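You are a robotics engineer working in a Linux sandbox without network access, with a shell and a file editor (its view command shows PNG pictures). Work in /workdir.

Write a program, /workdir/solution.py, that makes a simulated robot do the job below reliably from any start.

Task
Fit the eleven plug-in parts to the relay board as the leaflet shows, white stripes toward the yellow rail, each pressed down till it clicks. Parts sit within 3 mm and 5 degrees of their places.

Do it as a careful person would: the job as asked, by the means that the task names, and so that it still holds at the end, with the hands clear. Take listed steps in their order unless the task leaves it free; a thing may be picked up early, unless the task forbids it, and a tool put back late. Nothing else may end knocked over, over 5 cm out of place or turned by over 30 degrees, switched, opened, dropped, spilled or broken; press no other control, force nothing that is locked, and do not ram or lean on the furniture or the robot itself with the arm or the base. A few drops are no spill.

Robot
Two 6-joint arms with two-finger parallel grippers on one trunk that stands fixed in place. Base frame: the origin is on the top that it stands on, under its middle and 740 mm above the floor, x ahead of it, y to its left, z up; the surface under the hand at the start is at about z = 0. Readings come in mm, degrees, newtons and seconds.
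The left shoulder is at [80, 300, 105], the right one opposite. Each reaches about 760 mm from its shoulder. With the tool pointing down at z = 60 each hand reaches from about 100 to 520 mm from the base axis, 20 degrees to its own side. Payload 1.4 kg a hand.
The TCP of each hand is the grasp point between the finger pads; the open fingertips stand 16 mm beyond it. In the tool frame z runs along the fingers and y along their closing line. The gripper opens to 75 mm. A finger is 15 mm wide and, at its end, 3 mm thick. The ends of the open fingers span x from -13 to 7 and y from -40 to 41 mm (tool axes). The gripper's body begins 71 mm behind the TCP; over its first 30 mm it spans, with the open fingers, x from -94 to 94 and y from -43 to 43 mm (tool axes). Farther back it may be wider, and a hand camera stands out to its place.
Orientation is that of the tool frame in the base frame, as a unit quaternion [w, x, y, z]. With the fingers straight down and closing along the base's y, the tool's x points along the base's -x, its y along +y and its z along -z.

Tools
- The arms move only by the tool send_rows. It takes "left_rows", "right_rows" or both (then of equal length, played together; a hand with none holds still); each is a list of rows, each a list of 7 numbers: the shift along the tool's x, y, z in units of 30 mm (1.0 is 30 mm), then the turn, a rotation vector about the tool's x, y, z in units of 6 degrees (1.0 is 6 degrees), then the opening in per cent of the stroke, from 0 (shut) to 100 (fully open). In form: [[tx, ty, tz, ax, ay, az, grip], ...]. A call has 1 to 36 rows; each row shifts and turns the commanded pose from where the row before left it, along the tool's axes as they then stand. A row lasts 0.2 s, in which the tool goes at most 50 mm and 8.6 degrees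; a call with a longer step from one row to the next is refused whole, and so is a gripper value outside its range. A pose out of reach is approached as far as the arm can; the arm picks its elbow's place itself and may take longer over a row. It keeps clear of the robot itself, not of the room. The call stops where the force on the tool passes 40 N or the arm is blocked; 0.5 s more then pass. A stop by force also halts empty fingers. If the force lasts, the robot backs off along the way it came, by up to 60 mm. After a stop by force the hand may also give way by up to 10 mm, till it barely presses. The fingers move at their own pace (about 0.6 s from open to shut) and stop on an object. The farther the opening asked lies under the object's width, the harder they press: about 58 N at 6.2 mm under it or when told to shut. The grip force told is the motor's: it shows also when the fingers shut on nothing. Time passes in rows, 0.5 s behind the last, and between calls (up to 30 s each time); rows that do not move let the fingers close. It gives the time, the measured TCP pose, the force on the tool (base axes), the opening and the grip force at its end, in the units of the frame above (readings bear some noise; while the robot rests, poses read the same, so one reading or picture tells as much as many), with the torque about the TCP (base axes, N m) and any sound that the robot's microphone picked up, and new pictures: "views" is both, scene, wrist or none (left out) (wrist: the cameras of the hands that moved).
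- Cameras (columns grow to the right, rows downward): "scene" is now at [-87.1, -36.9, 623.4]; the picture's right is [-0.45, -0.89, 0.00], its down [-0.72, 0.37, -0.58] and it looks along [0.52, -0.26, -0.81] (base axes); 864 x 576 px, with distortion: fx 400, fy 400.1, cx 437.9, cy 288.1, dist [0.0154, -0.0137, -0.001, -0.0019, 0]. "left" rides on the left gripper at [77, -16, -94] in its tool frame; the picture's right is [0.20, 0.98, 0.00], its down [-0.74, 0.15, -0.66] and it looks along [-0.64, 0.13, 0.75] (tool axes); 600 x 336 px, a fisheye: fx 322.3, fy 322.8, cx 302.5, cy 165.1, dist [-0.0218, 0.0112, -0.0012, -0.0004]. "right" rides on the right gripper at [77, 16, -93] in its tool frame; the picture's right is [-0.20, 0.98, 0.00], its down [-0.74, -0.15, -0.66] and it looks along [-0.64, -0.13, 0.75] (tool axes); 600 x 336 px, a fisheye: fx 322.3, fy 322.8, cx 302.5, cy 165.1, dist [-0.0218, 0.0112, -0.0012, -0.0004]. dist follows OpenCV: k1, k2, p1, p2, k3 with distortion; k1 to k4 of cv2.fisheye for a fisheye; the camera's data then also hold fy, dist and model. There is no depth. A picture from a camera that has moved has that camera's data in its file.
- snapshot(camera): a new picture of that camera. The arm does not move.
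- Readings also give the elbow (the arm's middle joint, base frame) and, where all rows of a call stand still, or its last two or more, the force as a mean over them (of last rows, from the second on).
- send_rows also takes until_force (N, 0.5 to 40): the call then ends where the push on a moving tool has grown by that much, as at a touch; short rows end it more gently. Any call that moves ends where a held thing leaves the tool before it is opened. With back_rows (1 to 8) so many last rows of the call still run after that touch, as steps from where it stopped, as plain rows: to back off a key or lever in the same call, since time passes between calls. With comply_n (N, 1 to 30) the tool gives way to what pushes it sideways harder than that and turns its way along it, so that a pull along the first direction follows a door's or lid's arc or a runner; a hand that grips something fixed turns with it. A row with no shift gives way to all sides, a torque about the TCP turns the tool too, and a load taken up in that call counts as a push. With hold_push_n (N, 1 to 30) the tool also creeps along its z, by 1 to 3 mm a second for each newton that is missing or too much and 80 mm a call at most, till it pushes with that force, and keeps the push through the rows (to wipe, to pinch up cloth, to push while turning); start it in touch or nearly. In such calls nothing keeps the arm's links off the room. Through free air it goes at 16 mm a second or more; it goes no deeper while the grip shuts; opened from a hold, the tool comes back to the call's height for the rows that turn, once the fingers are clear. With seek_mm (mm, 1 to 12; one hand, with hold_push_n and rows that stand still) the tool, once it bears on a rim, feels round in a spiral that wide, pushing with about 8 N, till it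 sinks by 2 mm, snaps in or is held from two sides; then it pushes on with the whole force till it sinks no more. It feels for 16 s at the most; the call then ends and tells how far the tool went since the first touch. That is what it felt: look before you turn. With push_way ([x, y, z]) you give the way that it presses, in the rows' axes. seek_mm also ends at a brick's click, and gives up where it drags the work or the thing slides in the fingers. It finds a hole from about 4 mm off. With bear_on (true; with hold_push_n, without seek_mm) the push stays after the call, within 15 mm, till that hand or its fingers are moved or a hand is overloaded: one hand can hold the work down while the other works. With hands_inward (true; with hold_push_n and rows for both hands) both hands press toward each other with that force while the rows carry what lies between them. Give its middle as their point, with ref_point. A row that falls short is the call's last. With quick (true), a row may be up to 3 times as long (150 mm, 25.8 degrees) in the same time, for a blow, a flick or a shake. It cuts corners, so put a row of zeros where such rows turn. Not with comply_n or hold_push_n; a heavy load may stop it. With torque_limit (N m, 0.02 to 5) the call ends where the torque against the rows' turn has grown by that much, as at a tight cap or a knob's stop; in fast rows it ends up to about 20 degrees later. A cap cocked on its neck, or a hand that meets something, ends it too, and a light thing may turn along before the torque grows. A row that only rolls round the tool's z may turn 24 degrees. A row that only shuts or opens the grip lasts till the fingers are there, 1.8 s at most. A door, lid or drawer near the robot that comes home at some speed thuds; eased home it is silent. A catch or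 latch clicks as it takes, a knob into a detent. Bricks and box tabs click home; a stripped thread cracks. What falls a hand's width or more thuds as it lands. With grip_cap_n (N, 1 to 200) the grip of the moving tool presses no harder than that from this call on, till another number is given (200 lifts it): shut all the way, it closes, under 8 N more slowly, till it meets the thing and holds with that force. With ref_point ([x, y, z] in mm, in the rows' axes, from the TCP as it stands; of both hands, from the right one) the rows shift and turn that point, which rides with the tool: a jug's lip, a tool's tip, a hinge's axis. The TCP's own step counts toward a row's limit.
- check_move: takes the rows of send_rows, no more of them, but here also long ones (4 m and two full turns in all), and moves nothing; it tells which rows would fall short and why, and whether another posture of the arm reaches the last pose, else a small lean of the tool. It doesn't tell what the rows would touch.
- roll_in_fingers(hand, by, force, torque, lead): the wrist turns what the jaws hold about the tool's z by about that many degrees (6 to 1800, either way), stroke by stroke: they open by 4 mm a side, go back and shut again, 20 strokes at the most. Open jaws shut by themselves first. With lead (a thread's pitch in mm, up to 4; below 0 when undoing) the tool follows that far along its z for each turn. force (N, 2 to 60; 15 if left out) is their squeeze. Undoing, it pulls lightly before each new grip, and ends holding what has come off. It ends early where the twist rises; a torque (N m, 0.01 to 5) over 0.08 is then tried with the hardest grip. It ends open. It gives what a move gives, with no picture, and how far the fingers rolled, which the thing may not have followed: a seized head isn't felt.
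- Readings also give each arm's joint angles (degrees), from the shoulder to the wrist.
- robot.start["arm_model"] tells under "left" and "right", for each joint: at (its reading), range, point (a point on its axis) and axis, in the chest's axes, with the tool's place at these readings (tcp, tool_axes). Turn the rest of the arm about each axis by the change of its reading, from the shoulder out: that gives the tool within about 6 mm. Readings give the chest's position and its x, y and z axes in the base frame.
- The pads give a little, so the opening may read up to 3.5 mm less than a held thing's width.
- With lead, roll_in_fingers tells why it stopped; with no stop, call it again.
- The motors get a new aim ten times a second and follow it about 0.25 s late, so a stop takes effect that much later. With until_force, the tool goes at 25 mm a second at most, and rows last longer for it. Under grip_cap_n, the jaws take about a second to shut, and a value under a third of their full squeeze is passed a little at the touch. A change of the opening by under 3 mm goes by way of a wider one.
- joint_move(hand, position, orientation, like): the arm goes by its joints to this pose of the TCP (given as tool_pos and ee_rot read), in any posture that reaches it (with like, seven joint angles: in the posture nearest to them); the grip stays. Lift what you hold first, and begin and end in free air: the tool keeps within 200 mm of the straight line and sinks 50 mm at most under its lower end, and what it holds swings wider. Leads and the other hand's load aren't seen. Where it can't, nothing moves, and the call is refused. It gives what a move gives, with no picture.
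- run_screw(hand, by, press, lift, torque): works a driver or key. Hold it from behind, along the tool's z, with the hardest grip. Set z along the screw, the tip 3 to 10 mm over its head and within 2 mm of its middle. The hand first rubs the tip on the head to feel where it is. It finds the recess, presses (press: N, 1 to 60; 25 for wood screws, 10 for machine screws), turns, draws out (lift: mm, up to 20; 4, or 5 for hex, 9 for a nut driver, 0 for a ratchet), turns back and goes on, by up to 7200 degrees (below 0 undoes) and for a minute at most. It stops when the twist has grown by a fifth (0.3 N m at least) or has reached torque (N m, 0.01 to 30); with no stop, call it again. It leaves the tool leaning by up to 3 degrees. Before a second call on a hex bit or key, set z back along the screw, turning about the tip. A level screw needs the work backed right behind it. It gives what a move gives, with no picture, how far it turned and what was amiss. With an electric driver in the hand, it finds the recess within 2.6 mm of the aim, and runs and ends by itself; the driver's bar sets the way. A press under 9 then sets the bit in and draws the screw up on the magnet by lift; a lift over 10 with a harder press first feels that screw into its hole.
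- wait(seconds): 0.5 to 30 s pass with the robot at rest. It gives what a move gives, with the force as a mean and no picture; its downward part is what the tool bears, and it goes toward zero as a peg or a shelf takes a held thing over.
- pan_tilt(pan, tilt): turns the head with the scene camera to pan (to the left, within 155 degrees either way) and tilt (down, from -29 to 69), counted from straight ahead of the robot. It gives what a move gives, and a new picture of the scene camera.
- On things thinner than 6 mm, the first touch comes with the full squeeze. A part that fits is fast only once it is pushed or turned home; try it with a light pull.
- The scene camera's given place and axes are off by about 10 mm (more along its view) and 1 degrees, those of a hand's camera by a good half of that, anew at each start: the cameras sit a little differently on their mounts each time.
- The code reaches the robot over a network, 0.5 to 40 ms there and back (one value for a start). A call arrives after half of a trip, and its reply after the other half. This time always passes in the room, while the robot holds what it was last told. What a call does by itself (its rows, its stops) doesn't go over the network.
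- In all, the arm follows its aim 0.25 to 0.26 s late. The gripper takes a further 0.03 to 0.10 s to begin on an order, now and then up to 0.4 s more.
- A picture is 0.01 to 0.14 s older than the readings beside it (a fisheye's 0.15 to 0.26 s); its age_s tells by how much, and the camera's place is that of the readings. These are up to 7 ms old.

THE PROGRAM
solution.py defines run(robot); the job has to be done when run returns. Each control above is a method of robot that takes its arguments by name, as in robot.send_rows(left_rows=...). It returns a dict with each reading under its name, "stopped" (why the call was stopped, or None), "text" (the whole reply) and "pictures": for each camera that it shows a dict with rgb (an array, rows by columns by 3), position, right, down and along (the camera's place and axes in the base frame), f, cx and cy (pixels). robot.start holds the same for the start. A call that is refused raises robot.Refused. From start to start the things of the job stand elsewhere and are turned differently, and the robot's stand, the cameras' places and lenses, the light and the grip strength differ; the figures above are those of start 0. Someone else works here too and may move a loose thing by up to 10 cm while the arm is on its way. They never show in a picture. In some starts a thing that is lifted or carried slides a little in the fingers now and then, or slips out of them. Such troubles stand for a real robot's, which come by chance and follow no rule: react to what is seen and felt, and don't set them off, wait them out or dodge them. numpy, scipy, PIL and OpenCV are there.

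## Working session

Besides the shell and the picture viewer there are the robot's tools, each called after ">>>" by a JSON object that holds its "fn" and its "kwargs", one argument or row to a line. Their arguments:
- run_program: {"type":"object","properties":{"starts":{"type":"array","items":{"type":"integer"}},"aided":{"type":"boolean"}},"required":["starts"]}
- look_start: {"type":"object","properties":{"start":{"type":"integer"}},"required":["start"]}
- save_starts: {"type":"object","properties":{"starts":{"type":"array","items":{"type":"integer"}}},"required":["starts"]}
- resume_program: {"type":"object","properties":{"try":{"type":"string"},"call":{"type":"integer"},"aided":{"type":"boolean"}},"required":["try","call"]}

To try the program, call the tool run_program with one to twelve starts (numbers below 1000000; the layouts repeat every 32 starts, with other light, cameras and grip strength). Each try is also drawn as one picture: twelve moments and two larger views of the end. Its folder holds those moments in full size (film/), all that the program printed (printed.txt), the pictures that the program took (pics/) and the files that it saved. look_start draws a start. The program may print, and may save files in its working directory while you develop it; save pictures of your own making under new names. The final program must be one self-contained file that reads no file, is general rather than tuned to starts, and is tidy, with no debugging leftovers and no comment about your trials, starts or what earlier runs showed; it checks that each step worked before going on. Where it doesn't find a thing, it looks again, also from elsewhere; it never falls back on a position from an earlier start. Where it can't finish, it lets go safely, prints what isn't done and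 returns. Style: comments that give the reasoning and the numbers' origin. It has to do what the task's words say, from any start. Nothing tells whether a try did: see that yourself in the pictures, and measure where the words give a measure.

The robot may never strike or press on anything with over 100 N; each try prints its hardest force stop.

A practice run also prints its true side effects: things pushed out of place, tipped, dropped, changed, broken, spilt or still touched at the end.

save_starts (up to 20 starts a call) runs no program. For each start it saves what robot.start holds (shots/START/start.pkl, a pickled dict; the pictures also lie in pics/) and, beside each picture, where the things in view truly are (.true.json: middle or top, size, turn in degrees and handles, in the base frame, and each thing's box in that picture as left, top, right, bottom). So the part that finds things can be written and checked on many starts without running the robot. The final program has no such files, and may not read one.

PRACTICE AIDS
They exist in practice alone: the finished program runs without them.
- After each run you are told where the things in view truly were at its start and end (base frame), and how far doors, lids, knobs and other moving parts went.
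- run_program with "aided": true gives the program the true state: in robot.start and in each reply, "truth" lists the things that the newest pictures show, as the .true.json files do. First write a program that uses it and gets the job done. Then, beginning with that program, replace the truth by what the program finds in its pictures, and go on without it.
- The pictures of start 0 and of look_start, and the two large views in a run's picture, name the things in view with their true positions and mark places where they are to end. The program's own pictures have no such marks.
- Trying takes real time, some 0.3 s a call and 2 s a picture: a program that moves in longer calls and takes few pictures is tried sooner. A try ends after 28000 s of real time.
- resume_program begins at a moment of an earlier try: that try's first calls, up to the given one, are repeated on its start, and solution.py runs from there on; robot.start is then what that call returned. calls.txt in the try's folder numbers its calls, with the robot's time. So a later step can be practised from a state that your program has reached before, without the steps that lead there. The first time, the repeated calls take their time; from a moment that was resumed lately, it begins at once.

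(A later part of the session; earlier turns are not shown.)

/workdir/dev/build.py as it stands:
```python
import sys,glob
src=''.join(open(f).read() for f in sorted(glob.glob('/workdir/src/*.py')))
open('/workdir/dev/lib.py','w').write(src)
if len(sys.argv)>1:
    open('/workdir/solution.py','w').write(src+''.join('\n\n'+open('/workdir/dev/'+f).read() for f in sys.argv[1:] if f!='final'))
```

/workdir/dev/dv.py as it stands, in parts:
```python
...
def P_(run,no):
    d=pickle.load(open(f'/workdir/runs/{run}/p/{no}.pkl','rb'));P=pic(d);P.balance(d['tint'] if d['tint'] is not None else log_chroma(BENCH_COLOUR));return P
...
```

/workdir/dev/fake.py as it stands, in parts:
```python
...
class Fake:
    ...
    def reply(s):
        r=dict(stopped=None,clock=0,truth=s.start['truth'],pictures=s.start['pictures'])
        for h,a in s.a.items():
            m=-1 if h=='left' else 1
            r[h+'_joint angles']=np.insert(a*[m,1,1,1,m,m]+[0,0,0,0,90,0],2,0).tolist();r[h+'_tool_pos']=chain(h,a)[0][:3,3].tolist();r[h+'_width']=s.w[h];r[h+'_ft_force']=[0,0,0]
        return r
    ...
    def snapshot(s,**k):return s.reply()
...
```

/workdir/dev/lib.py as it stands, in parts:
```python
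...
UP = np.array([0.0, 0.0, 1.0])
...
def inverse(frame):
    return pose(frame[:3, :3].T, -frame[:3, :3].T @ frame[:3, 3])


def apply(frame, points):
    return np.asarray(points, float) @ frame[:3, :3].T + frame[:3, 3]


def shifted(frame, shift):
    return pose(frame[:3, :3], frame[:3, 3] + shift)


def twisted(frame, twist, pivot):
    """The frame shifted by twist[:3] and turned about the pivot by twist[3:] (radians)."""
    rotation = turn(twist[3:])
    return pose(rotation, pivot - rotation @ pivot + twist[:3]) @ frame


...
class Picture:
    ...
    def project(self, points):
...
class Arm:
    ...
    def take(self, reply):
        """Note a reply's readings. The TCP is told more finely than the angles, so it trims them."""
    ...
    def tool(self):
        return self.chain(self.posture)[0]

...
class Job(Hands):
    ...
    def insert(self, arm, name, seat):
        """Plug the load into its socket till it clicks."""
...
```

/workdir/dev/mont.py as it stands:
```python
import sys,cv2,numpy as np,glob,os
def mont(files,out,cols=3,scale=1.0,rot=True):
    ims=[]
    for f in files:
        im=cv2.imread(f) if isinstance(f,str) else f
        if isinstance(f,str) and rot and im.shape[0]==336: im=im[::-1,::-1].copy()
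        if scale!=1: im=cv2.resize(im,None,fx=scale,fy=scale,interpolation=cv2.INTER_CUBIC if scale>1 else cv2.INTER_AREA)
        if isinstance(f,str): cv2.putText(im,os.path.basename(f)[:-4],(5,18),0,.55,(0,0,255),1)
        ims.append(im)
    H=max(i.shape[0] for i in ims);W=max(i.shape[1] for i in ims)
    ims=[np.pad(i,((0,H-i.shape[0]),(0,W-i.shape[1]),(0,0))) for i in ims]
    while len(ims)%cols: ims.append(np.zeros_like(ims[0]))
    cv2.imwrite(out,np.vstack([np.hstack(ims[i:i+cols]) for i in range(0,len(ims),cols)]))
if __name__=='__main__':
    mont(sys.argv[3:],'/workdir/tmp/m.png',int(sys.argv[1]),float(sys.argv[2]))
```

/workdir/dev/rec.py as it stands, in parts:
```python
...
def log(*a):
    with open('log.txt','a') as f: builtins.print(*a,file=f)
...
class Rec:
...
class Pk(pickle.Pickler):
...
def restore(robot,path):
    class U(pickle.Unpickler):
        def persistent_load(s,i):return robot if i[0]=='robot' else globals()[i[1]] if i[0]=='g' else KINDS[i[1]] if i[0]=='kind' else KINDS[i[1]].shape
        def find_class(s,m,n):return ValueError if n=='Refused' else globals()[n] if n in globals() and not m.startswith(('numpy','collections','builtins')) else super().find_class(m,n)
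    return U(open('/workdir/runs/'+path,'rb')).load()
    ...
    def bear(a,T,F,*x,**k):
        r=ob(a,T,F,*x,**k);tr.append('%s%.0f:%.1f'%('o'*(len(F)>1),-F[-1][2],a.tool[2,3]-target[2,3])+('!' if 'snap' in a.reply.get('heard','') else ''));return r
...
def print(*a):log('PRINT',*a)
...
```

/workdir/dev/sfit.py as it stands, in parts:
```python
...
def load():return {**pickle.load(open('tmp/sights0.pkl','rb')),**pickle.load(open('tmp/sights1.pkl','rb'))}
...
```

```bash
cd /workdir; export OMP_NUM_THREADS=1 OPENBLAS_NUM_THREADS=1; python3 dev/build.py rec.py; cut -c1-230 runs/038_start54/log.txt | head -80; cat tmp/c2.py
```

```text
== F1 call 148 pic 0 t 0 cpu 1
calibrated left 5 pic 5 [0. 3. 1. 2. 1.] [ 9.9 -9.4 -3.2  0.1 -1.1  0.1] [ 0.4 -0.   0.3 -0.6 -1.6 -0.3]
inspect 7 red [270.2  64.9  24. ] -> red fuse [255.7  61.9  25.3] yaw -134 tilt 0 | true red fuse [255.0, 62.0, 21.0] 46.0 0
  approach 178 short 2.0 [-0.1  1.9  2.6]
  recheck 8 [-0.6 -1.6 -0.1  0.1 -0.1 -1.6] 0.88/0.71/427 red fuse [255.1  60.3  25.1] yaw -136 tilt 0 | true red fuse [255.0, 62.0, 21.0] 45.0 0
  picked 186 left  width 8.8 of 9.4 [-2.  0. 18.] [-0.4  0.  -0.9]
  load 9 True [0.3 0.5 0.7 0.1 0.7 0.6] 0.88/0.50/353 0.63/0.20/285
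  load 10 True [-0.4  0.1  0.1 -0.1  1.   0.3] 0.88/0.27/325 0.76/0.01/322
  load 11 True [-0.3 -0.   0.1 -0.2  0.8  0.2] 0.87/0.26/315 0.76/0.05/327
   ! 208 {'stopped': '2 (left hand): the arm was blocked; the commanded pose is now the measured one'}
  push 209 red fuse False 3:17.3 o3:16.7 7:10.1 12:20.9 end [ 3.5 -1.5 21.  -0.7 -1.1  0.3] F [ 1.6 -2.5  1.6] z [ 0.3 -0.3 -0.9]
  load 12 True [-0.3 -0.2  0.7 -0.1  2.4 -0.2] 0.86/0.24/308 0.76/0.00/309
   ! 224 {'stopped': '2 (left hand): the arm was blocked; the commanded pose is now the measured one'}
  push 225 red fuse False 3:17.3 o3:17.5 7:15.8 12:12.1 17:6.3 22:20.8 end [ 5.3 -2.8 21.4 -2.3 -3.8 -0.1] F [ 3.7 -5.2  2.5] z [ 0.4 -0.4 -0.9]
  load 13 True [-0.5  0.1  0.3  0.1  2.4 -0.1] 0.84/0.26/297 0.74/0.01/312
   ! 239 {'stopped': '2 (left hand): the arm was blocked; the commanded pose is now the measured one'}
  push 240 red fuse False 3:16.9 o3:16.7 7:15.2 12:10.2 17:19.8 end [ 3.8 -3.7 20.4 -3.  -2.6 -0.1] F [ 0.2 -0.4  1.5] z [ 0.4 -0.4 -0.8]
PRINT setback at F1: the red fuse does not go into F1
  approach 246 short 13.1 [ 1.9  0.3 14.3]
  aside 248 {} [ 165.4 -112.7   23.2]
inspect 15 red [ 165.4 -112.7   23.2] -> red fuse [ 152.1 -106.7   24.9] yaw -165 tilt 2 | true red fuse [152.0, -106.0, 21.0] -165.0 3
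  approach 261 short 2.9 [-3.7  1.5  4.4]
  recheck 16 [ 0.8  0.1 -0.3  0.  -0.   1.3] 0.90/0.81/407 red fuse [ 152.8 -106.6   24.5] yaw -164 tilt 2 | true red fuse [152.0, -106.0, 21.0] -164.0 3
  picked 273 right  width 9.2 of 9.4 [-3.   0.  20.2] [-0.3  0.  -0.9]
  load 17 True [-0.  -0.   0.4 -0.  -1.8  0.1] 0.52/0.58/207 0.49/0.20/177
  load 18 True [-0.1  0.1  0.   0.  -0.   0.1] 0.83/0.47/318 0.67/0.01/308
  load 19 True [-0.  0. -0. -0. -0.  0.] 0.82/0.53/321 0.66/0.01/306
   ! 292 {'stopped': '3 (right hand): the force on the tool passed its limit at 42 N (the readings are'}
  push 302 red fuse False 3:22.6 o3:21.3 7:20.5 12:20.0 o3:21.0 7:20.4 12:19.8 o3:20.6 7:20.2 12:19.4 end [ 1.8  3.  19.6 -0.  -4.2  0.3] F [-3.8  0.  20. ] z [ 0.3 -0.3 -0.9]
  load 20 True [-0.   0.1  0.   0.  -0.   0.1] 0.80/0.24/289 0.74/0.07/299
   ! 316 {'stopped': '2 (right hand): the force on the tool passed its limit at 42 N (the readings are'}
  push 317 red fuse False 3:14.6 o3:14.5 7:13.7 12:22.1 end [ 4.8  1.  22.4 -1.4 -5.1  0.5] F [0.  1.1 0.1] z [ 0.3 -0.3 -0.9]
  load 21 True [-0. -0. -0. -0. -0.  0.] 0.79/0.24/283 0.74/0.11/297
   ! 331 {'stopped': '2 (right hand): the force on the tool passed its limit at 41 N (the readings are'}
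  push 332 red fuse False 3:14.1 o3:13.8 7:13.2 12:21.9 end [ 3.5 -0.5 22.1 -2.  -3.2  1.1] F [-0.9 -2.3  0. ] z [ 0.3 -0.3 -0.9]
PRINT setback at F1: the red fuse does not go into F1
  approach 337 short 60.6 [22.2 29.3 48.4]
  aside 339 {} [101.7 -77.5  57.2]
inspect 27 red [101.7 -77.5  57.2] -> None
inspect 33 red [101.7 -77.5  57.2] -> None
look round 36 red(116,-82) ora(140,60) gre(326,179) ora(318,-282) blu(631,-266) gre(510,-476) yel(562,-501) 2 1
inspect 42 red [116.9 -82.9  24. ] -> None
inspect 48 red [116.9 -82.9  24. ] -> red fuse [ 84.3 -68.2  26.7] yaw 14 tilt 18 | true red fuse [84.0, -68.0, 24.0] 14.0 18
  approach 424 short 3.0 [ 0.1 -0.   4.4]
 X 425 48 pick no free way 0.74/0.11/297
PRINT setback at F1: no free way
  approach 434 short 4.2 [-0.3  0.5  5.7]
  recheck 49 [-0.2 -0.2  0.1 -0.6  0.2  1.8] 0.90/0.62/372 red fuse [ 84.2 -68.3  26.8] yaw 16 tilt 17 | true red fuse [84.0, -67.0, 24.0] 16.0 18
  picked 446 right  width 9.2 of 9.4 [-7.   0.  20.2] [-0.7  0.  -0.7]
  load 50 True [-0.  -0.   0.   0.  -0.1 -0. ] 0.84/0.36/307 0.66/0.50/303
PRINT setback at F1: the left arm cannot be drawn back
 X 450 50 put_aside the left arm cannot be drawn back 0.66/0.50/303
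PRINT setback at freeing the right hand: the left arm cannot be drawn back
 X 450 50 put_aside the left arm cannot be drawn back 0.66/0.50/303
PRINT setback at freeing the right hand: the left arm cannot be drawn back
 X 450 50 put_aside the left arm cannot be drawn back 0.66/0.50/303
PRINT setback at freeing the right hand: the left arm cannot be drawn back
  approach 453 short 18.5 [-2.5 -0.5 18.5]
 X 455 50 inspect the left arm cannot be drawn back 0.66/0.50/303
PRINT setback at F1: the left arm cannot be drawn back
 X 455 50 inspect the left arm cannot be drawn back 0.66/0.50/303
PRINT setback at F1: the left arm cannot be drawn back
 X 455 50 inspect the left arm cannot be drawn back 0.66/0.50/303
PRINT setback at F1: the left arm cannot be drawn back
 X 455 50 inspect the left arm cannot be drawn back 0.66/0.50/303
PRINT setback at F1: the left arm cannot be drawn back
 X 455 50 inspect the left arm cannot be drawn back 0.66/0.50/303
PRINT setback at F1: the left arm cannot be drawn back
 X 455 50 inspect the left arm cannot be drawn back 0.66/0.50/303
PRINT setback at F1: the left arm cannot be drawn back
end ['BZ1', 'U1']
import sys;sys.path.insert(0,'/workdir/dev')
from dv import *
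C=calls(sys.argv[1]);h=sys.argv[4] if len(sys.argv)>4 else 'right'
for n in range(int(sys.argv[2]),int(sys.argv[3])+1):
    nm,k,r=C[n]
    rows=k.get(h+'_rows')
    print(n,nm,len(rows) if rows else '',{q:v for q,v in k.items() if 'rows' not in q and nm=='send_rows'},np.round(r.get(h+'_tool_pos',0),1),np.round(r.get(h+'_ft_force',0),0),r.get(h+'_width'),np.delete(r.get(h+'_joint angles',[0]*3),2),r.get('stopped') or '',[ v for q,v in r.items() if 'reach' in q] or '', r.get('heard',''))
```

View /workdir/runs/038_start54/film.png

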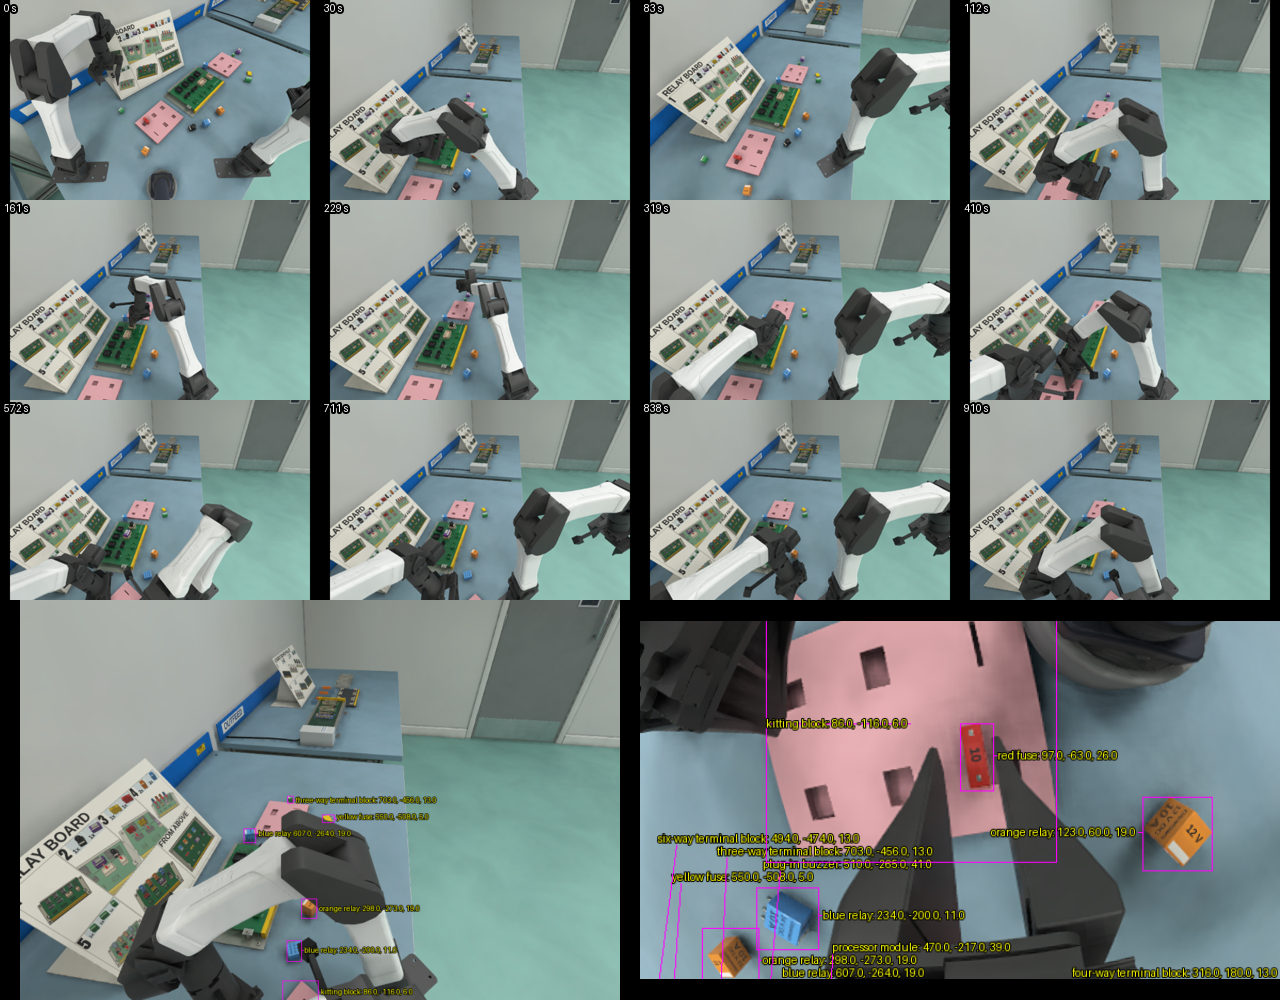

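```bash
cd /workdir; export OMP_NUM_THREADS=1 OPENBLAS_NUM_THREADS=1; python3 tmp/c2.py 038_start54 174 192 right | cut -c1-250; echo; python3 tmp/c2.py 038_start54 178 192 left | cut -c1-250; SC=1 python3 dev/see.py 038_54:6-11
```

```text
174 send_rows 6 {'until_force': 13} [282.7 -53.9  28.5] [2. 1. 1.] 0.3 [ 27.1  19.  115.8  36.1  48.4  12.3]   
175 send_rows 2 {'until_force': 13} [282.6 -53.2  28.3] [1. 1. 1.] 0.3 [ 27.   19.  116.2  35.3  47.6  12.3]   
176 send_rows 2 {'until_force': 13} [283.2 -53.9  27.9] [ 1. -1.  4.] 0.3 [ 26.8  19.  116.3  35.2  47.5  12.2]   
177 send_rows 2 {'until_force': 13} [283.1 -53.8  27.7] [-0. -1.  3.] 0.3 [ 26.8  19.  116.3  35.2  47.6  12.2]   
178 send_rows 1 {} [282.5 -53.6  28.4] [-0.  1. -0.] 0.3 [ 26.9  19.  116.2  35.3  47.4  12.3]   
179 send_rows 3 {} [283.6 -55.4  25. ] [ 3.  1. 16.] 0.3 [ 26.8  18.9 116.7  34.7  48.4  12.2]   
180 send_rows  {} [283.5 -55.2  24.9] [-1.  1. 16.] 0.3 [ 26.8  19.1 116.5  35.   48.4  12.3]   
181 wait  {} [283.4 -55.2  24.9] [-1.  0. 16.] 0.3 [ 26.8  19.1 116.5  35.   48.4  12.3]   
182 snapshot  {} 0 0 None [0 0]   
183 send_rows  {} [283.4 -55.2  24.9] [-1.  1. 16.] 0.3 [ 26.8  19.1 116.5  35.   48.4  12.3]   
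184 send_rows  {'until_force': 13} [283.4 -55.2  24.9] [-1.  1. 16.] 0.3 [ 26.8  19.1 116.5  35.   48.3  12.3]   
185 send_rows  {'grip_cap_n': 200} [283.4 -55.2  24.9] [-1.  1. 16.] 0.3 [ 26.8  19.1 116.5  35.   48.3  12.3]   
186 send_rows  {} [283.1 -55.7  30.7] [ 2. -2. 20.] 0.3 [ 26.4  18.6 116.2  36.   47.4  12.4]   
187 send_rows 2 {} [280.5 -49.7  35.4] [1. 1. 3.] 0.3 [ 27.   18.5 116.1  35.6  45.8  13.1]   
188 send_rows 5 {} [283.4 -60.   61.3] [-2. -0. -0.] 0.3 [ 27.   14.9 111.6  44.7  50.7  11.9]   
189 wait  {} [283.5 -60.   61.3] [ 0.  0. -1.] 0.3 [ 27.   14.9 111.6  44.7  50.7  11.9]   
190 wait  {} [283.5 -59.9  61.4] [-2. -0.  0.] 0.3 [ 27.   14.9 111.6  44.7  50.7  11.9]   
191 snapshot  {} 0 0 None [0 0]   
192 send_rows 33 {} [ -24.5 -604.1  196.7] [ 1.  0. -0.] 74.7 [-106.1   -5.2   94.8   62.1   88.7   -0.5]   

178 send_rows  {} [346.1 240.7 647.4] [ 0. -0. -1.] 74.9 [ 11.  -20.2  65.7  15.   88.4  -1.2]   
179 send_rows  {} [346.  240.7 647.4] [-1.  0. -1.] 74.9 [ 11.  -20.2  65.7  15.   88.4  -1.2]   
180 send_rows 26 {} [251.2  59.1  87.2] [ 0. -1. -0.] 25.5 [ 55.5  10.5 100.8  73.7 111.6 102.7]   
181 wait  {} [251.1  59.2  87.1] [1. 0. 1.] 25.5 [ 55.5  10.5 100.8  73.7 111.6 102.7]   
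182 snapshot  {} 0 0 None [0 0]   
183 send_rows 2 {} [249.5  59.5  71.8] [ 0. -0.  1.] 25.5 [ 56.1  11.6 103.1  71.1 112.1 102.3]   
184 send_rows 4 {'until_force': 13} [247.6  59.   43.9] [-0. -0. -0.] 25.5 [ 56.4  12.6 108.3  64.4 112.3 101.6]   
185 send_rows 1 {'grip_cap_n': 200} [248.1  59.1  43.9] [-0. -0.  0.] 8.8 [ 56.4  12.7 108.3  64.4 112.3 101.8]   
186 send_rows 4 {} [249.4  57.5  62.3] [  0.   2. -13.] 8.8 [ 56.2  12.5 104.2  69.3 112.  102.4]   
187 send_rows  {} [245.2  63.9  68.3] [ 1.  0. -6.] 8.8 [ 56.3  12.1 103.5  72.  112.1 102.1]   
188 send_rows  {} [244.   65.5  68.8] [-0.  1. -4.] 8.8 [ 56.3  12.  103.4  72.5 112.1 102. ]   
189 wait  {} [244.   65.5  68.9] [-0.  1. -4.] 8.8 [ 56.3  12.  103.4  72.6 112.1 102. ]   
190 wait  {} [244.   65.5  69.1] [ 0.  1. -5.] 8.8 [ 56.3  12.  103.4  72.6 112.1 102. ]   
191 snapshot  {} 0 0 None [0 0]   
192 send_rows  {} [244.   65.1  70.8] [ 0.  0. -4.] 8.8 [ 56.3  12.  103.1  72.9 112.2 101.9]   
```

View /workdir/tmp/m.png

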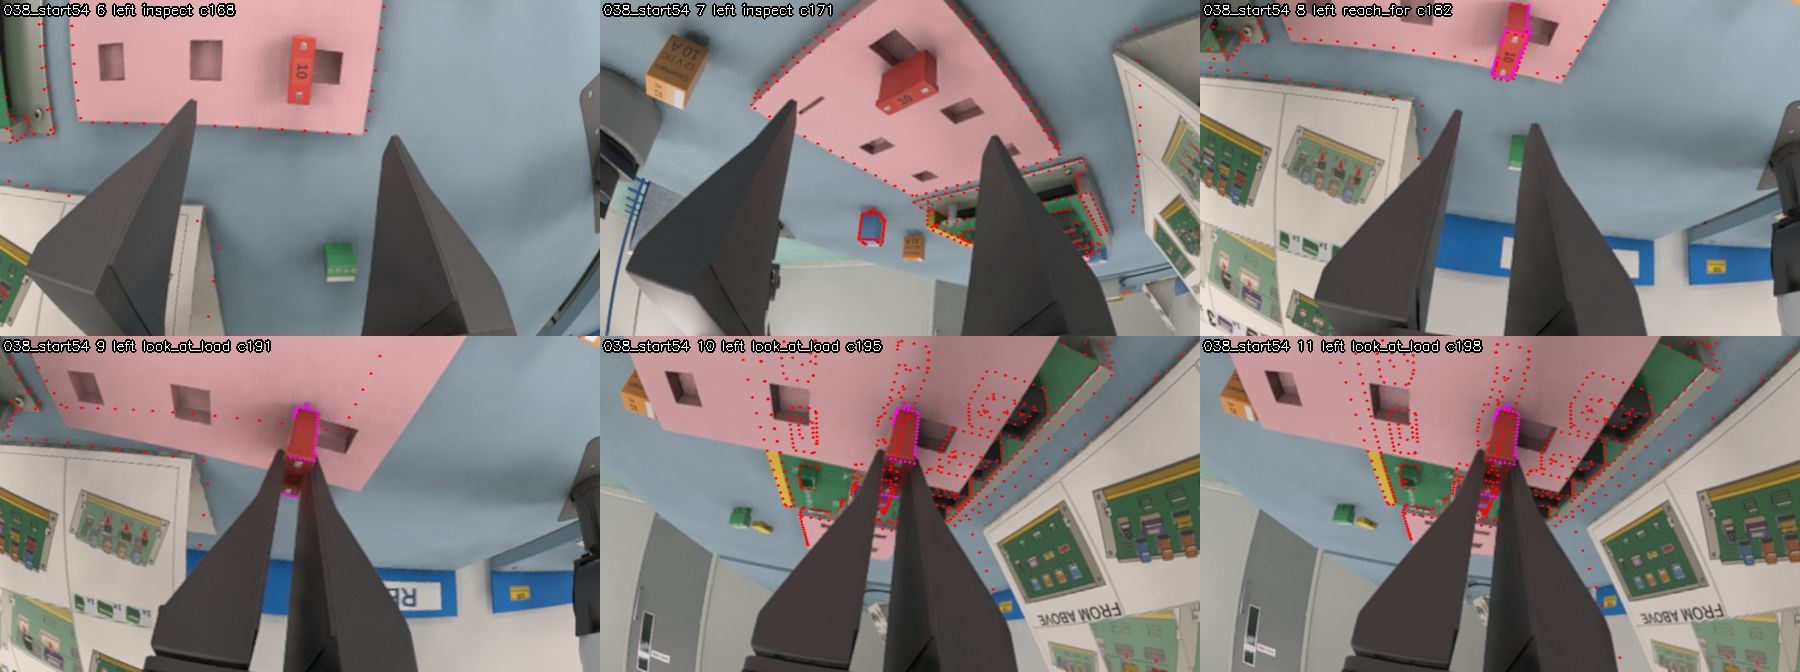

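```bash
cd /workdir; export OMP_NUM_THREADS=1 OPENBLAS_NUM_THREADS=1; cat src/22_parts.py; sed -n 1,71p src/20_models.py | grep -n -i kitt; cat dev/dv.py; ls runs/038_start54 | head -30
```

```text
# Part frame: origin under the middle of the pins' ends, z up, the white stripe toward -y.
# The first solid of each part is its body, whose underside comes to rest in the socket.

def stripe(half, ys, z):
    return box("white", span(0, half), ys, (z - 0.5, z + 0.1))


def relay_solids(colour):
    return ([box(colour, span(0, 10.3), span(0, 13.5), (6.5, 38)), stripe(9.1, (-12.2, -7), 38)]
            + [box("metal", span(x, 2), span(y, 0.4), (0, 9)) for x, y, _ in SLOTS["K"]])


def fuse_solids(colour):
    return ([box(colour, span(0, 14.4), span(0, 3.85), (6.5, 24.8)),
             box(colour, span(0, 15), span(0, 4.7), (24.8, 28))]
            + [box("metal", span(x, 4.1), span(0, 0.4), (0, 9)) for x, _, _ in SLOTS["F"]])


def processor_solids():
    return ([box("purple", span(0, 20), span(0, 12.2), (6.75, 23.4)), stripe(18.1, (-12, -7.4), 23.4),
             box("metal", span(0, 12), (-5.4, 9.5), (22.4, 26))]
            + [box("pins", span(x, half - 0.6), span(y, 0.4), (0, 7)) for x, y, half in SLOTS["U"]])


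def buzzer_solids():
    return ([box("black", span(0, 10.3), span(0, 14), (7, 18.35)), stripe(9.15, (-12.9, -8.1), 18.35),
             cylinder("black", 0, 3.2, 9.86, (17.35, 31), 20)]
            + [box("metal", span(x, 1.3), span(y, 0.4), (0, 7)) for x, y, _ in SLOTS["B"]])


def terminal_solids(ways):
    half = 2.5 * ways
    solids = [box("green", span(0, half), span(0, 7.1), (9.9, 26)), stripe(half - 0.6, (-6.8, -2.55), 26),
              box("green", span(0, half), (-3.4, 5), (0, 9.9)), box("green", span(0, 1.1), (5, 6.75), (0, 9.9))]
    for x in 5 * np.arange(ways) - 2.5 * (ways - 1):
        solids += [box("hole", span(x, 1.5), (-7.2, -6), (12.5, 18.5)),
                   cylinder("pins", x, 2.8, 1.9, (25, 26.1), 6)]
    return solids


def spread_directions(count):
    heights = 1 - (2 * np.arange(count) + 1) / count
    angles = np.arange(count) * np.pi * (3 - 5 ** 0.5)
    rings = np.sqrt(1 - heights ** 2)
    return np.c_[rings * np.cos(angles), rings * np.sin(angles), heights]


def axes_along(direction):
    """Some right-handed axes whose z is the given unit vector."""
    x = unit(np.cross([0.12, 0.99, 0.07], direction))
    return np.array([x, np.cross(direction, x), direction]).T


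SIGHT_LINES = spread_directions(300)


# The ways in which a box can lie flat: on its foot, on its four sides, on its top.
LYING = np.array([np.eye(3), about_x(90), about_x(-90), about_y(90), about_y(-90), about_x(180)])
BOX_TURNS = Rotation.create_group("O").as_matrix()


def turn_between(start, end):
    return Rotation.align_vectors([end], [start])[0].as_matrix()


class Kind:
    """A kind of part. A fuse has no stripe and fits either way round."""

    def __init__(self, name, colour, solids):
        self.name, self.colour, self.shape = name, colour, Shape(solids, 1.5)
        self.striped = any(material == "white" for material, _ in solids)
        # The box that the fingers close on (a fuse's includes its cap), and the three half turns
        # that leave this box where it is.
        self.bulk = solids[0][1] if self.striped else np.vstack([solids[0][1], solids[1][1]])
        middle = (self.bulk.min(0) + self.bulk.max(0)) / 2
        self.half_turns = [twisted(np.eye(4), np.r_[0, 0, 0, np.pi * axis], middle) for axis in np.eye(3)]

    def lying(self):
        """LYING for this part, each on the largest face of its hull that is nearly level then."""
        hull = ConvexHull(self.shape.hull)
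        a, b, c = hull.points[hull.simplices.T]
        normals, areas = hull.equations[:, :3], np.linalg.norm(np.cross(b - a, c - a), axis=1)
        areas = (normals @ normals.T > 0.9999) @ areas
        return np.array([turn_between(way @ normals[np.argmax(areas * (normals @ way[2] < -0.99))], -UP) @ way
                         for way in LYING])

    def aspects(self):
        """Along each of SIGHT_LINES: 400 evenly spread points that show, taken from the part's
        middle, their materials, and the area that they cover together (mm2)."""
        shape, distance = self.shape, 170
        spread = (np.arange(1, 801)[:, None] * [0.7548777, 0.5698403]) % 1
        points, materials, areas = [], [], []
        for line in SIGHT_LINES:
            axes, eye = axes_along(line), shape.middle - distance * line
            local = (shape.corners - eye) @ axes
            flat = local[:, :2] / local[:, 2:]
            rays = unit(np.c_[flat.min(0) + spread * np.ptp(flat, axis=0), np.ones(800)]) @ axes.T
            depth, face = shape.cast(eye, rays)
            hits = np.resize(np.flatnonzero(face >= 0), 400)
            points.append(eye + rays[hits] * depth[hits, None] - shape.middle)
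            materials.append(shape.material[face[hits]])
            areas.append((face >= 0).mean() * np.ptp(flat, axis=0).prod() * distance ** 2)
        return np.array(points, np.float32), np.array(materials), np.array(areas)


KINDS = {kind.name: kind for kind in (
    Kind("buzzer", "black", buzzer_solids()), Kind("processor module", "purple", processor_solids()),
    *(Kind(f"{colour} fuse", colour, fuse_solids(colour)) for colour in ("red", "yellow")),
    *(Kind(f"{colour} relay", colour, relay_solids(colour)) for colour in ("blue", "orange")),
    *(Kind(f"{ways}-way terminal block", "green", terminal_solids(ways)) for ways in (3, 4, 6)))}
# The leaflet's steps 2 to 5, in its order (step 1 shows the bare board).
STEPS = [{"BZ1": "buzzer", "U1": "processor module"},
         {"F1": "red fuse", "F2": "yellow fuse"},
         {"K1": "blue relay", "K2": "orange relay", "K3": "orange relay", "K4": "blue relay"},
         {"X1": "3-way terminal block", "X2": "6-way terminal block", "X3": "4-way terminal block"}]
PARTS = {name: kind for step in STEPS for name, kind in step.items()}


def seat_of(name, kind):
    """A part's pose on the board when it is home in the named socket, and the height of the
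    socket's rim in the part's frame."""
    x, y, _, _, rim, _ = SOCKETS[name]
    underside = kind.shape.solids[0][1][:, 2].min()
    # A terminal block's plug, which is 0.8 mm off its middle, ends 2 mm over the PCB.
    place = (x, y - 0.8, PCB_TOP + 2) if name[0] == "X" else (x, y, SOCKET_FLOOR - underside)
    return pose(position=place), PCB_TOP + rim - place[2]
52:KITTING_BLOCK = Shape([box("pink", (-85, 85), (-70, 70), (0, 12))])
import os,sys,pickle,json,glob,time
os.environ['OMP_NUM_THREADS']='1';os.environ['OPENBLAS_NUM_THREADS']='1'
sys.path.insert(0,'/workdir/dev');os.chdir('/workdir')
from lib import *
import lib
from mont import mont
np.set_printoptions(precision=2,suppress=True,linewidth=200)
def shot(s): return pickle.load(open(f'/workdir/shots/{s}/start.pkl','rb'))
def truth(s):
    seen={}
    for c in ['scene','right','left']:
        for th in json.load(open(f'/workdir/shots/{s}/pics/000_{c}.true.json'))['things']: seen.setdefault((th['name'],tuple(th['centre'])),th)
    return list(seen.values())
def show(P,pts=(),sc=2,crop=None,gamma=.8):
    im=P.rgb;o=np.zeros(2)
    if crop is not None:
        c,r=crop;o=np.round(c).astype(int)-r
        im=np.pad(im,((2*r,2*r),(2*r,2*r),(0,0)))[max(0,o[1]+2*r):max(0,o[1]+4*r),max(0,o[0]+2*r):max(0,o[0]+4*r)]
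        if im.shape[:2]!=(2*r,2*r): im=np.zeros((2*r,2*r,3),np.float32)
    im=cv2.resize(im[:,:,::-1],None,fx=sc,fy=sc,interpolation=cv2.INTER_CUBIC)
    im=np.clip((np.maximum(im,0)/255.)**gamma*255,0,255).astype(np.uint8)
    for uv,col in zip(pts,[(0,0,255),(255,0,255),(0,255,255),(255,255,0)]*9):
        for u in np.reshape(uv,(-1,2))-o:
            if np.abs(u).max()<5000:cv2.circle(im,(int((u[0]+.5)*sc*16-8),int((u[1]+.5)*sc*16-8)),12,col,-1,cv2.LINE_AA,4)
    return im
def outline(P,S,T,others=()):
    e=Edges(P,S,T,others);return P.project(apply(T,e.local))
def label(im,t,y=14): 
    cv2.putText(im,str(t),(3,y),0,.45,(0,0,0),3);cv2.putText(im,str(t),(3,y),0,.45,(255,255,255),1);return im
def rec(run): return pickle.load(open(f'/workdir/runs/{run}/rec.pkl','rb'))
def pic(d,tints=None):
    P=Picture.__new__(Picture);P.__dict__.update(d);P.fingers=[];P.weighed=False
    if P.camera!='scene':P.finger_shape=finger_shape(round(P.width,1));P.fingers=[(P.finger_shape,P.tool)]
    if tints:P.balance(tints[P.camera])
    return P
class Stub:
    def __init__(s,start):s.start=start;s.truth=None
def cell_of(D):
    c=Cell(Stub(D['start']))
    for h in c.arms:c.arms[h].errors=D['errors'][h].copy()
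    c.survey.mounts={k:v.copy() for k,v in D['mounts'].items()};c.tints=D['tints']
    c.board=Thing('board',BOARD,D['board'],doubt=2);c.leaflet=Thing('l',LEAFLET,D['leaflet'],doubt=5);c.wall=D['wall']
    return c
RUNS8=[f'008_start{s}' for s in(1,2,6,18,21,31)]
def part_views(runs=RUNS8):
    out=[]
    for run in runs:
        D=rec(run)
        for i,p in enumerate(D['pics']):
            if isinstance(p['tag'],tuple):
                P=pic(p,D['tints']);P.run=run;P.i=i;P.t=p['tag'][1];P.c=np.array(P.t['centre']);out.append(P)
    return out
NAME={'plug-in buzzer':'buzzer','three-way terminal block':'3-way terminal block','four-way terminal block':'4-way terminal block','six-way terminal block':'6-way terminal block'}
def kind_of(t):return KINDS[NAME.get(t['name'],t['name'])]
def kinds_like(k):return [q for q in KINDS.values() if q.colour==k.colour]
def wire(P,k,T):
    S=k.shape;pts=apply(T,S.edge_points);d=np.linalg.norm(pts-P.eye,axis=1)
    return P.project(pts[cast([(S,T)],P.eye,unit(pts-P.eye))[0]>d-.5])
def stream(path):
    f=open(path,'rb')
    while True:
        try:yield pickle.load(f)
        except EOFError:return
def calls(run):return {c[0]:c[1:] for c in stream(f'/workdir/runs/{run}/calls.pkl')}
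def notes(run):return list(stream(f'/workdir/runs/{run}/notes.pkl'))
def P_(run,no):
    d=pickle.load(open(f'/workdir/runs/{run}/p/{no}.pkl','rb'));P=pic(d);P.balance(d['tint'] if d['tint'] is not None else log_chroma(BENCH_COLOUR));return P
def shapeof(n):return {'kitting block':KITTING_BLOCK,'leaflet':LEAFLET,'board':BOARD}.get(n) or KINDS[n].shape
def load_state(path):
    class U(pickle.Unpickler):
        def persistent_load(s,i):return None if i[0]=='robot' else getattr(lib,i[1]) if i[0]=='g' else KINDS[i[1]] if i[0]=='kind' else KINDS[i[1]].shape
        def find_class(s,m,n):return ValueError if n=='Refused' else getattr(lib,n) if hasattr(lib,n) and not m.startswith(('numpy','collections','builtins')) else super().find_class(m,n)
    return U(open('/workdir/runs/'+path.replace('_','_start',1),'rb')).load()
FAM=[(335,-300,-90),(335,-200,-90),(449.1,-187.4,-45),(378.3,-187.4,-45),(378.3,-116.7,-45),(378.3,-258.1,-45)]
def placed(k,c,yaw,way=0,level=0):
    R=about_z(yaw)@k.lying[way];return pose(R,np.r_[c[:2],level]-[*(R@k.shape.middle)[:2],(k.shape.hull@R[2]).min()])
def synth(s):
    "a cell built from the truth of a layout (nominal calibration); lying parts get a guessed side"
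    c=Job(Stub(shot(s)));T=truth(s)
    ks=[t for t in T if t['name']=='kitting block'];c.kitting=[Thing('kitting block',KITTING_BLOCK,pose(about_z(t['yaw']),(*t['centre'][:2],0)),doubt=1.5) for t in ks]
    f=BOARDS[s];c.board=Thing('board',BOARD,pose(about_z(f[2]),(*f[:2],0)),doubt=1)
    L=[t for t in T if t['name']=='leaflet']
    lf=pose(about_z(L[0]['yaw']),(*L[0]['centre'][:2],0)) if L else c.board.pose@pose(position=(0,300,0))
    c.leaflet=Thing('leaflet',LEAFLET,lf,doubt=5);c.wall=apply(inverse(c.board.pose)@lf,(0,96.5,0))[1]+30
    for t in T:
        if t['name'] in('kitting block','leaflet') or 'board' in t['name']:continue
        k=kind_of(t);way=0 if t['tilt']<20 else 5 if t['tilt']>160 else min(range(1,5),key=lambda w:abs(apply(placed(k,np.zeros(3),0,w),k.shape.middle)[2]-t['centre'][2]))
        c.parts.append(Thing(k,k.shape,placed(k,np.array(t['centre']),t['yaw'],way),True,1))
    for a in c.arms.values():a.read=PARKED[a.hand].copy();a.parked=True
    x,y=BENCH_GRID[...,0],BENCH_GRID[...,1];c.bare=c.on_bench(BENCH_GRID)&(x>60)
    return c
def board_of(s):
    p=Job(Stub(shot(s)));p.first_look();return min(FAM,key=lambda f:np.linalg.norm(p.board.pose[:2,3]-f[:2]))
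if os.path.exists('/workdir/dev/boards.pkl'):BOARDS=pickle.load(open('/workdir/dev/boards.pkl','rb'))
calls.pkl
calls.txt
film
film.png
log.txt
notes.pkl
p
pics
printed.txt
solution.py
state148.pkl
state242.pkl
state334.pkl
state427.pkl
state449.pkl
state455.pkl
```

```bash
cd /workdir; export OMP_NUM_THREADS=1 OPENBLAS_NUM_THREADS=1; grep -n "SLOTS" -A6 src/20_models.py | head -20; cat > tmp/k1.py <<'E'
import sys;sys.path.insert(0,'/workdir/dev')
from dv import *
ims=[]
for run,no in (('038_start54',6),('038_start54',7),('038_start54',49)):
    P=P_(run,no)
    bl=min([T for n,T in P.things if n=='kitting block'],key=lambda T:np.linalg.norm(T[:2,3]-(265,4)))
    g=np.stack(np.meshgrid(np.arange(-95,95,.3),np.arange(80,-80,-.3),12.),-1)[:,:,0]
    uv=P.project(apply(bl,g)).astype(np.float32)
    im=cv2.remap(np.clip(P.rgb,0,255).astype(np.uint8)[:,:,::-1].copy(),uv[...,0],uv[...,1],cv2.INTER_CUBIC)
    for n,T in P.things:
        if n=='red fuse':print(no,inverse(bl)@T)
    for x in range(-80,81,20):
        for y in range(-60,61,20):cv2.circle(im,(int((x+95)/.3),int((80-y)/.3)),2,(0,0,0),-1)
    ims.append(im)
cv2.imwrite('tmp/m.png',np.hstack(ims))
E
python3 tmp/k1.py
```

```text
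18:SLOTS = {"K": [(0, 9, 2.6), (-5.5, 1, 2.6), (5.5, 1, 2.6), (-5.5, -9, 2.6), (5.5, -9, 2.6)],
19-         "F": [(-8, 0, 4.7), (8, 0, 4.7)], "U": [(0, 7.9, 8.1), (0, -7.9, 15.7)],
20-         "B": [(0, 7, 2.1), (-5, -6, 2.1), (5, -6, 2.1)], "X": []}
21-
22-
23-def board_base():
24-    """The fixture's plate, the PCB and the two rails."""
--
40:    if SLOTS[name[0]]:
41-        solids.append(box(material, span(x, wide - 2), span(y, deep - 2), (PCB_TOP, SOCKET_FLOOR)))
42-    return solids + [box("hole", span(x + a, half), span(y + b, 0.9),
43:                         (SOCKET_FLOOR - 1, SOCKET_FLOOR + 0.05)) for a, b, half in SLOTS[name[0]]]
44-
45-
46-BOARD = Shape(board_base() + [s for name in SOCKETS for s in socket_solids(name)], 2.5)
47-# Boxes that hold all of the board: plate, PCB with rails, the two clamps, and the sockets.
48-BOARD_LIMITS = ([((-147, -90, -10), (147, 90, 4)), ((-125, -88, 0), (125, 88, PCB_TOP + 0.4)),
49-                 ((-143, -62, 0), (-118, -36, PCB_TOP + 8)), ((118, -62, 0), (143, -36, PCB_TOP + 8))]
49 [[  0.01   1.    -0.    47.68]
 [ -0.95   0.01   0.3  -32.1 ]
 [  0.3   -0.     0.95  14.09]
 [  0.     0.     0.     1.  ]]
```

View /workdir/tmp/m.png

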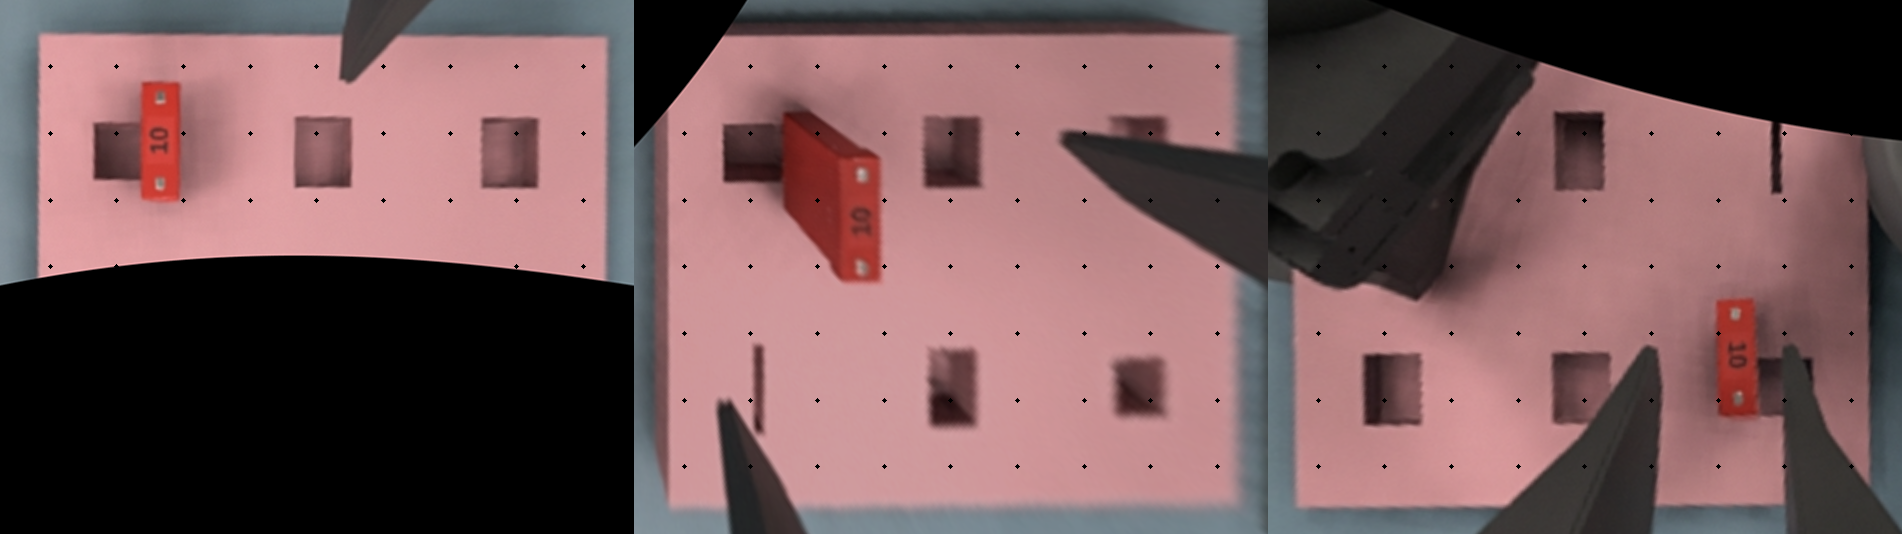

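```bash
cd /workdir; export OMP_NUM_THREADS=1 OPENBLAS_NUM_THREADS=1; cat > dev/exp_k.py <<'E'
MODE='tilt'
def run(robot):
    robot=Rec(robot);c,x=restore(robot,'038_start54/state242.pkl');robot.n=185
    for a in c.arms.values():a.take(robot.start);a.aim=a.reading;a.opening=0;a.strained=None
    L,R=c.arms['left'],c.arms['right']
    def tell(t):
        r=robot.snapshot(camera='left')
        log(t,'L',L.tool[:3,3],L.force,L.reply['left_moment'],L.width,'R',R.tool[:3,3],R.force,[(q['name'][:4],q['centre'],q['yaw'],q['tilt']) for q in robot.truth if q['name'][:3] in('red','kit')],L.reply['stopped'])
    try:
        tell('start')
        T0=L.tool;F=T0@L.load.in_tool
        pivot=apply(F,(0,0,9))
        log('axis',F[:3,0])
        for ang in (10,20,0,-10,-20,0,20,30,40,50):
            T=shifted(twisted(T0,np.r_[0,0,0,np.radians(ang)*F[:3,0]],pivot),0*UP)
            L.bear([T],[6*UP],L.load.in_tool[:3,3],rest=2);tell('tilt %d'%ang)
    except Exception:log(traceback.format_exc())
E
python3 dev/build.py rec.py exp_k.py
```

```text
(no output)
```

>>> {"fn": "resume_program", "kwargs": {
  "try": "038_start54",
  "call": 185,
  "aided": true
}}

```text
start 54: the program ran to its end; ended at 431 s after 22 calls; force stops 0; side effects: wj pad0 is still touched; picture: runs/039_start54/film.png
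truly, at the start (base frame, mm): blue relay middle [238.0, -197.0, 19.0], turned 16.0 degrees; orange relay middle [298.0, -273.0, 19.0], turned 115.0 degrees; orange relay middle [123.0, 60.0, 19.0], turned 57.0 degrees; blue relay middle [607.0, -264.0, 19.0], turned 161.0 degrees; red fuse middle [255.0, 62.0, 21.0], turned 46.0 degrees; yellow fuse middle [550.0, -508.0, 5.0], turned 165.0 degrees; processor module middle [746.0, -504.0, 13.0], turned -33.0 degrees; plug-in buzzer middle [221.0, -135.0, 16.0], turned -166.0 degrees; three-way terminal block middle [703.0, -456.0, 13.0], turned 168.0 degrees; six-way terminal block middle [494.0, -474.0, 13.0], turned 72.0 degrees; four-way terminal block middle [316.0, 180.0, 13.0], turned 139.0 degrees; leaflet middle [587.0, 78.0, 133.0], turned -54.0 degrees; kitting block middle [265.0, 4.0, 6.0], turned -44.0 degrees
truly, at the end (base frame, mm): blue relay middle [238.0, -197.0, 19.0], turned 16.0 degrees; orange relay middle [298.0, -273.0, 19.0], turned 115.0 degrees; orange relay middle [123.0, 60.0, 19.0], turned 57.0 degrees; blue relay middle [607.0, -264.0, 19.0], turned 161.0 degrees; red fuse middle [259.0, 62.0, 21.0], turned 43.0 degrees; processor module middle [470.0, -217.0, 39.0], turned -45.0 degrees; three-way terminal block middle [703.0, -456.0, 13.0], turned 168.0 degrees; four-way terminal block middle [316.0, 180.0, 13.0], turned 139.0 degrees; kitting block middle [268.0, 4.0, 6.0], turned -46.0 degrees; leaflet middle [578.0, 18.0, 133.0], turned -43.0 degrees
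```

```bash
cd /workdir; cat runs/039_start54/log.txt
```

```text
start L [263.4  53.5  44. ] [-0.5  0.2  0.8] [0.02, -0.03, 0.25] 8.8 R [295.2 -56.1  22.5] [-0.6 -0.3 15.9] [('red ', [255.0, 62.0, 21.0], 46.0, 0), ('kitt', [265.0, 4.0, 6.0], -44.0, 0)] None
axis [-0.7 -0.7  0.1]
tilt 10 L [262.2  54.5  45.3] [ 2.6 -2.4 -2.8] [0.38, 0.48, 0.06] 9.1 R [295.2 -56.1  22.5] [-0.6 -0.3 15.9] [('red ', [255.0, 62.0, 21.0], 46.0, 3), ('kitt', [265.0, 4.0, 6.0], -44.0, 0)] None
tilt 20 L [260.5  56.2  45.8] [ 2.5 -2.4 -1.8] [0.46, 0.47, -0.14] 10.0 R [295.2 -56.1  22.5] [-0.6 -0.3 15.9] [('red ', [254.0, 62.0, 21.0], 46.0, 3), ('kitt', [265.0, 4.0, 6.0], -44.0, 0)] None
tilt 0 L [263.3  53.6  47.1] [-1.   2.3 -3.9] [-0.12, -0.14, 0.23] 9.0 R [295.2 -56.1  22.5] [-0.6 -0.3 15.9] [('red ', [255.0, 62.0, 21.0], 46.0, 1), ('kitt', [265.0, 4.0, 6.0], -44.0, 0)] None
tilt -10 L [264.7  52.2  47.4] [-2.3  3.5 -3.6] [-0.32, -0.26, 0.33] 9.1 R [295.2 -56.1  22.5] [-0.6 -0.3 15.9] [('red ', [256.0, 62.0, 21.0], 45.0, 2), ('kitt', [266.0, 4.0, 6.0], -45.0, 0)] None
tilt -20 L [267.9  50.1  47.1] [-2.1  2.9 -2.8] [-0.32, -0.31, 0.36] 9.4 R [295.2 -56.1  22.5] [-0.6 -0.3 15.9] [('red ', [258.0, 62.0, 21.0], 44.0, 2), ('kitt', [267.0, 5.0, 6.0], -45.0, 0)] None
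tilt 0 L [265.8  53.3  48.4] [ 1.6 -1.9  1. ] [0.14, 0.19, 0.1] 8.6 R [295.2 -56.1  22.5] [-0.6 -0.3 15.9] [('red ', [257.0, 62.0, 21.0], 45.0, 1), ('kitt', [267.0, 5.0, 6.0], -45.0, 0)] None
tilt 20 L [262.4  56.5  49.5] [ 2.  -1.2 -0.8] [0.24, 0.29, -0.12] 9.5 R [295.2 -56.1  22.5] [-0.6 -0.3 15.9] [('red ', [257.0, 62.0, 21.0], 45.0, 2), ('kitt', [267.0, 5.0, 6.0], -45.0, 0)] None
   ! 201 {'stopped': '4 (left hand): the held thing left the tool; the commanded pose is now the measu'}
tilt 30 L [265.7  49.1  61.7] [ 0.  -0.3 -0.1] [-0.01, 0.0, 0.02] 0.0 R [295.2 -56.1  22.5] [-0.6 -0.3 15.9] [('red ', [259.0, 62.0, 21.0], 43.0, 1), ('kitt', [268.0, 4.0, 6.0], -46.0, 0)] None
tilt 40 L [268.6  45.   68.9] [ 1.1 -2.6  0.9] [0.03, 0.0, -0.01] 0.0 R [295.2 -56.1  22.5] [-0.6 -0.3 15.9] [('red ', [259.0, 62.0, 21.0], 43.0, 1), ('kitt', [268.0, 4.0, 6.0], -46.0, 0)] None
tilt 50 L [265.6  47.3  70.1] [ 1.1 -1.  -0.3] [0.01, 0.0, -0.07] 0.0 R [295.2 -56.1  22.5] [-0.6 -0.3 15.9] [('red ', [259.0, 62.0, 21.0], 43.0, 1), ('kitt', [268.0, 4.0, 6.0], -46.0, 0)] None
```

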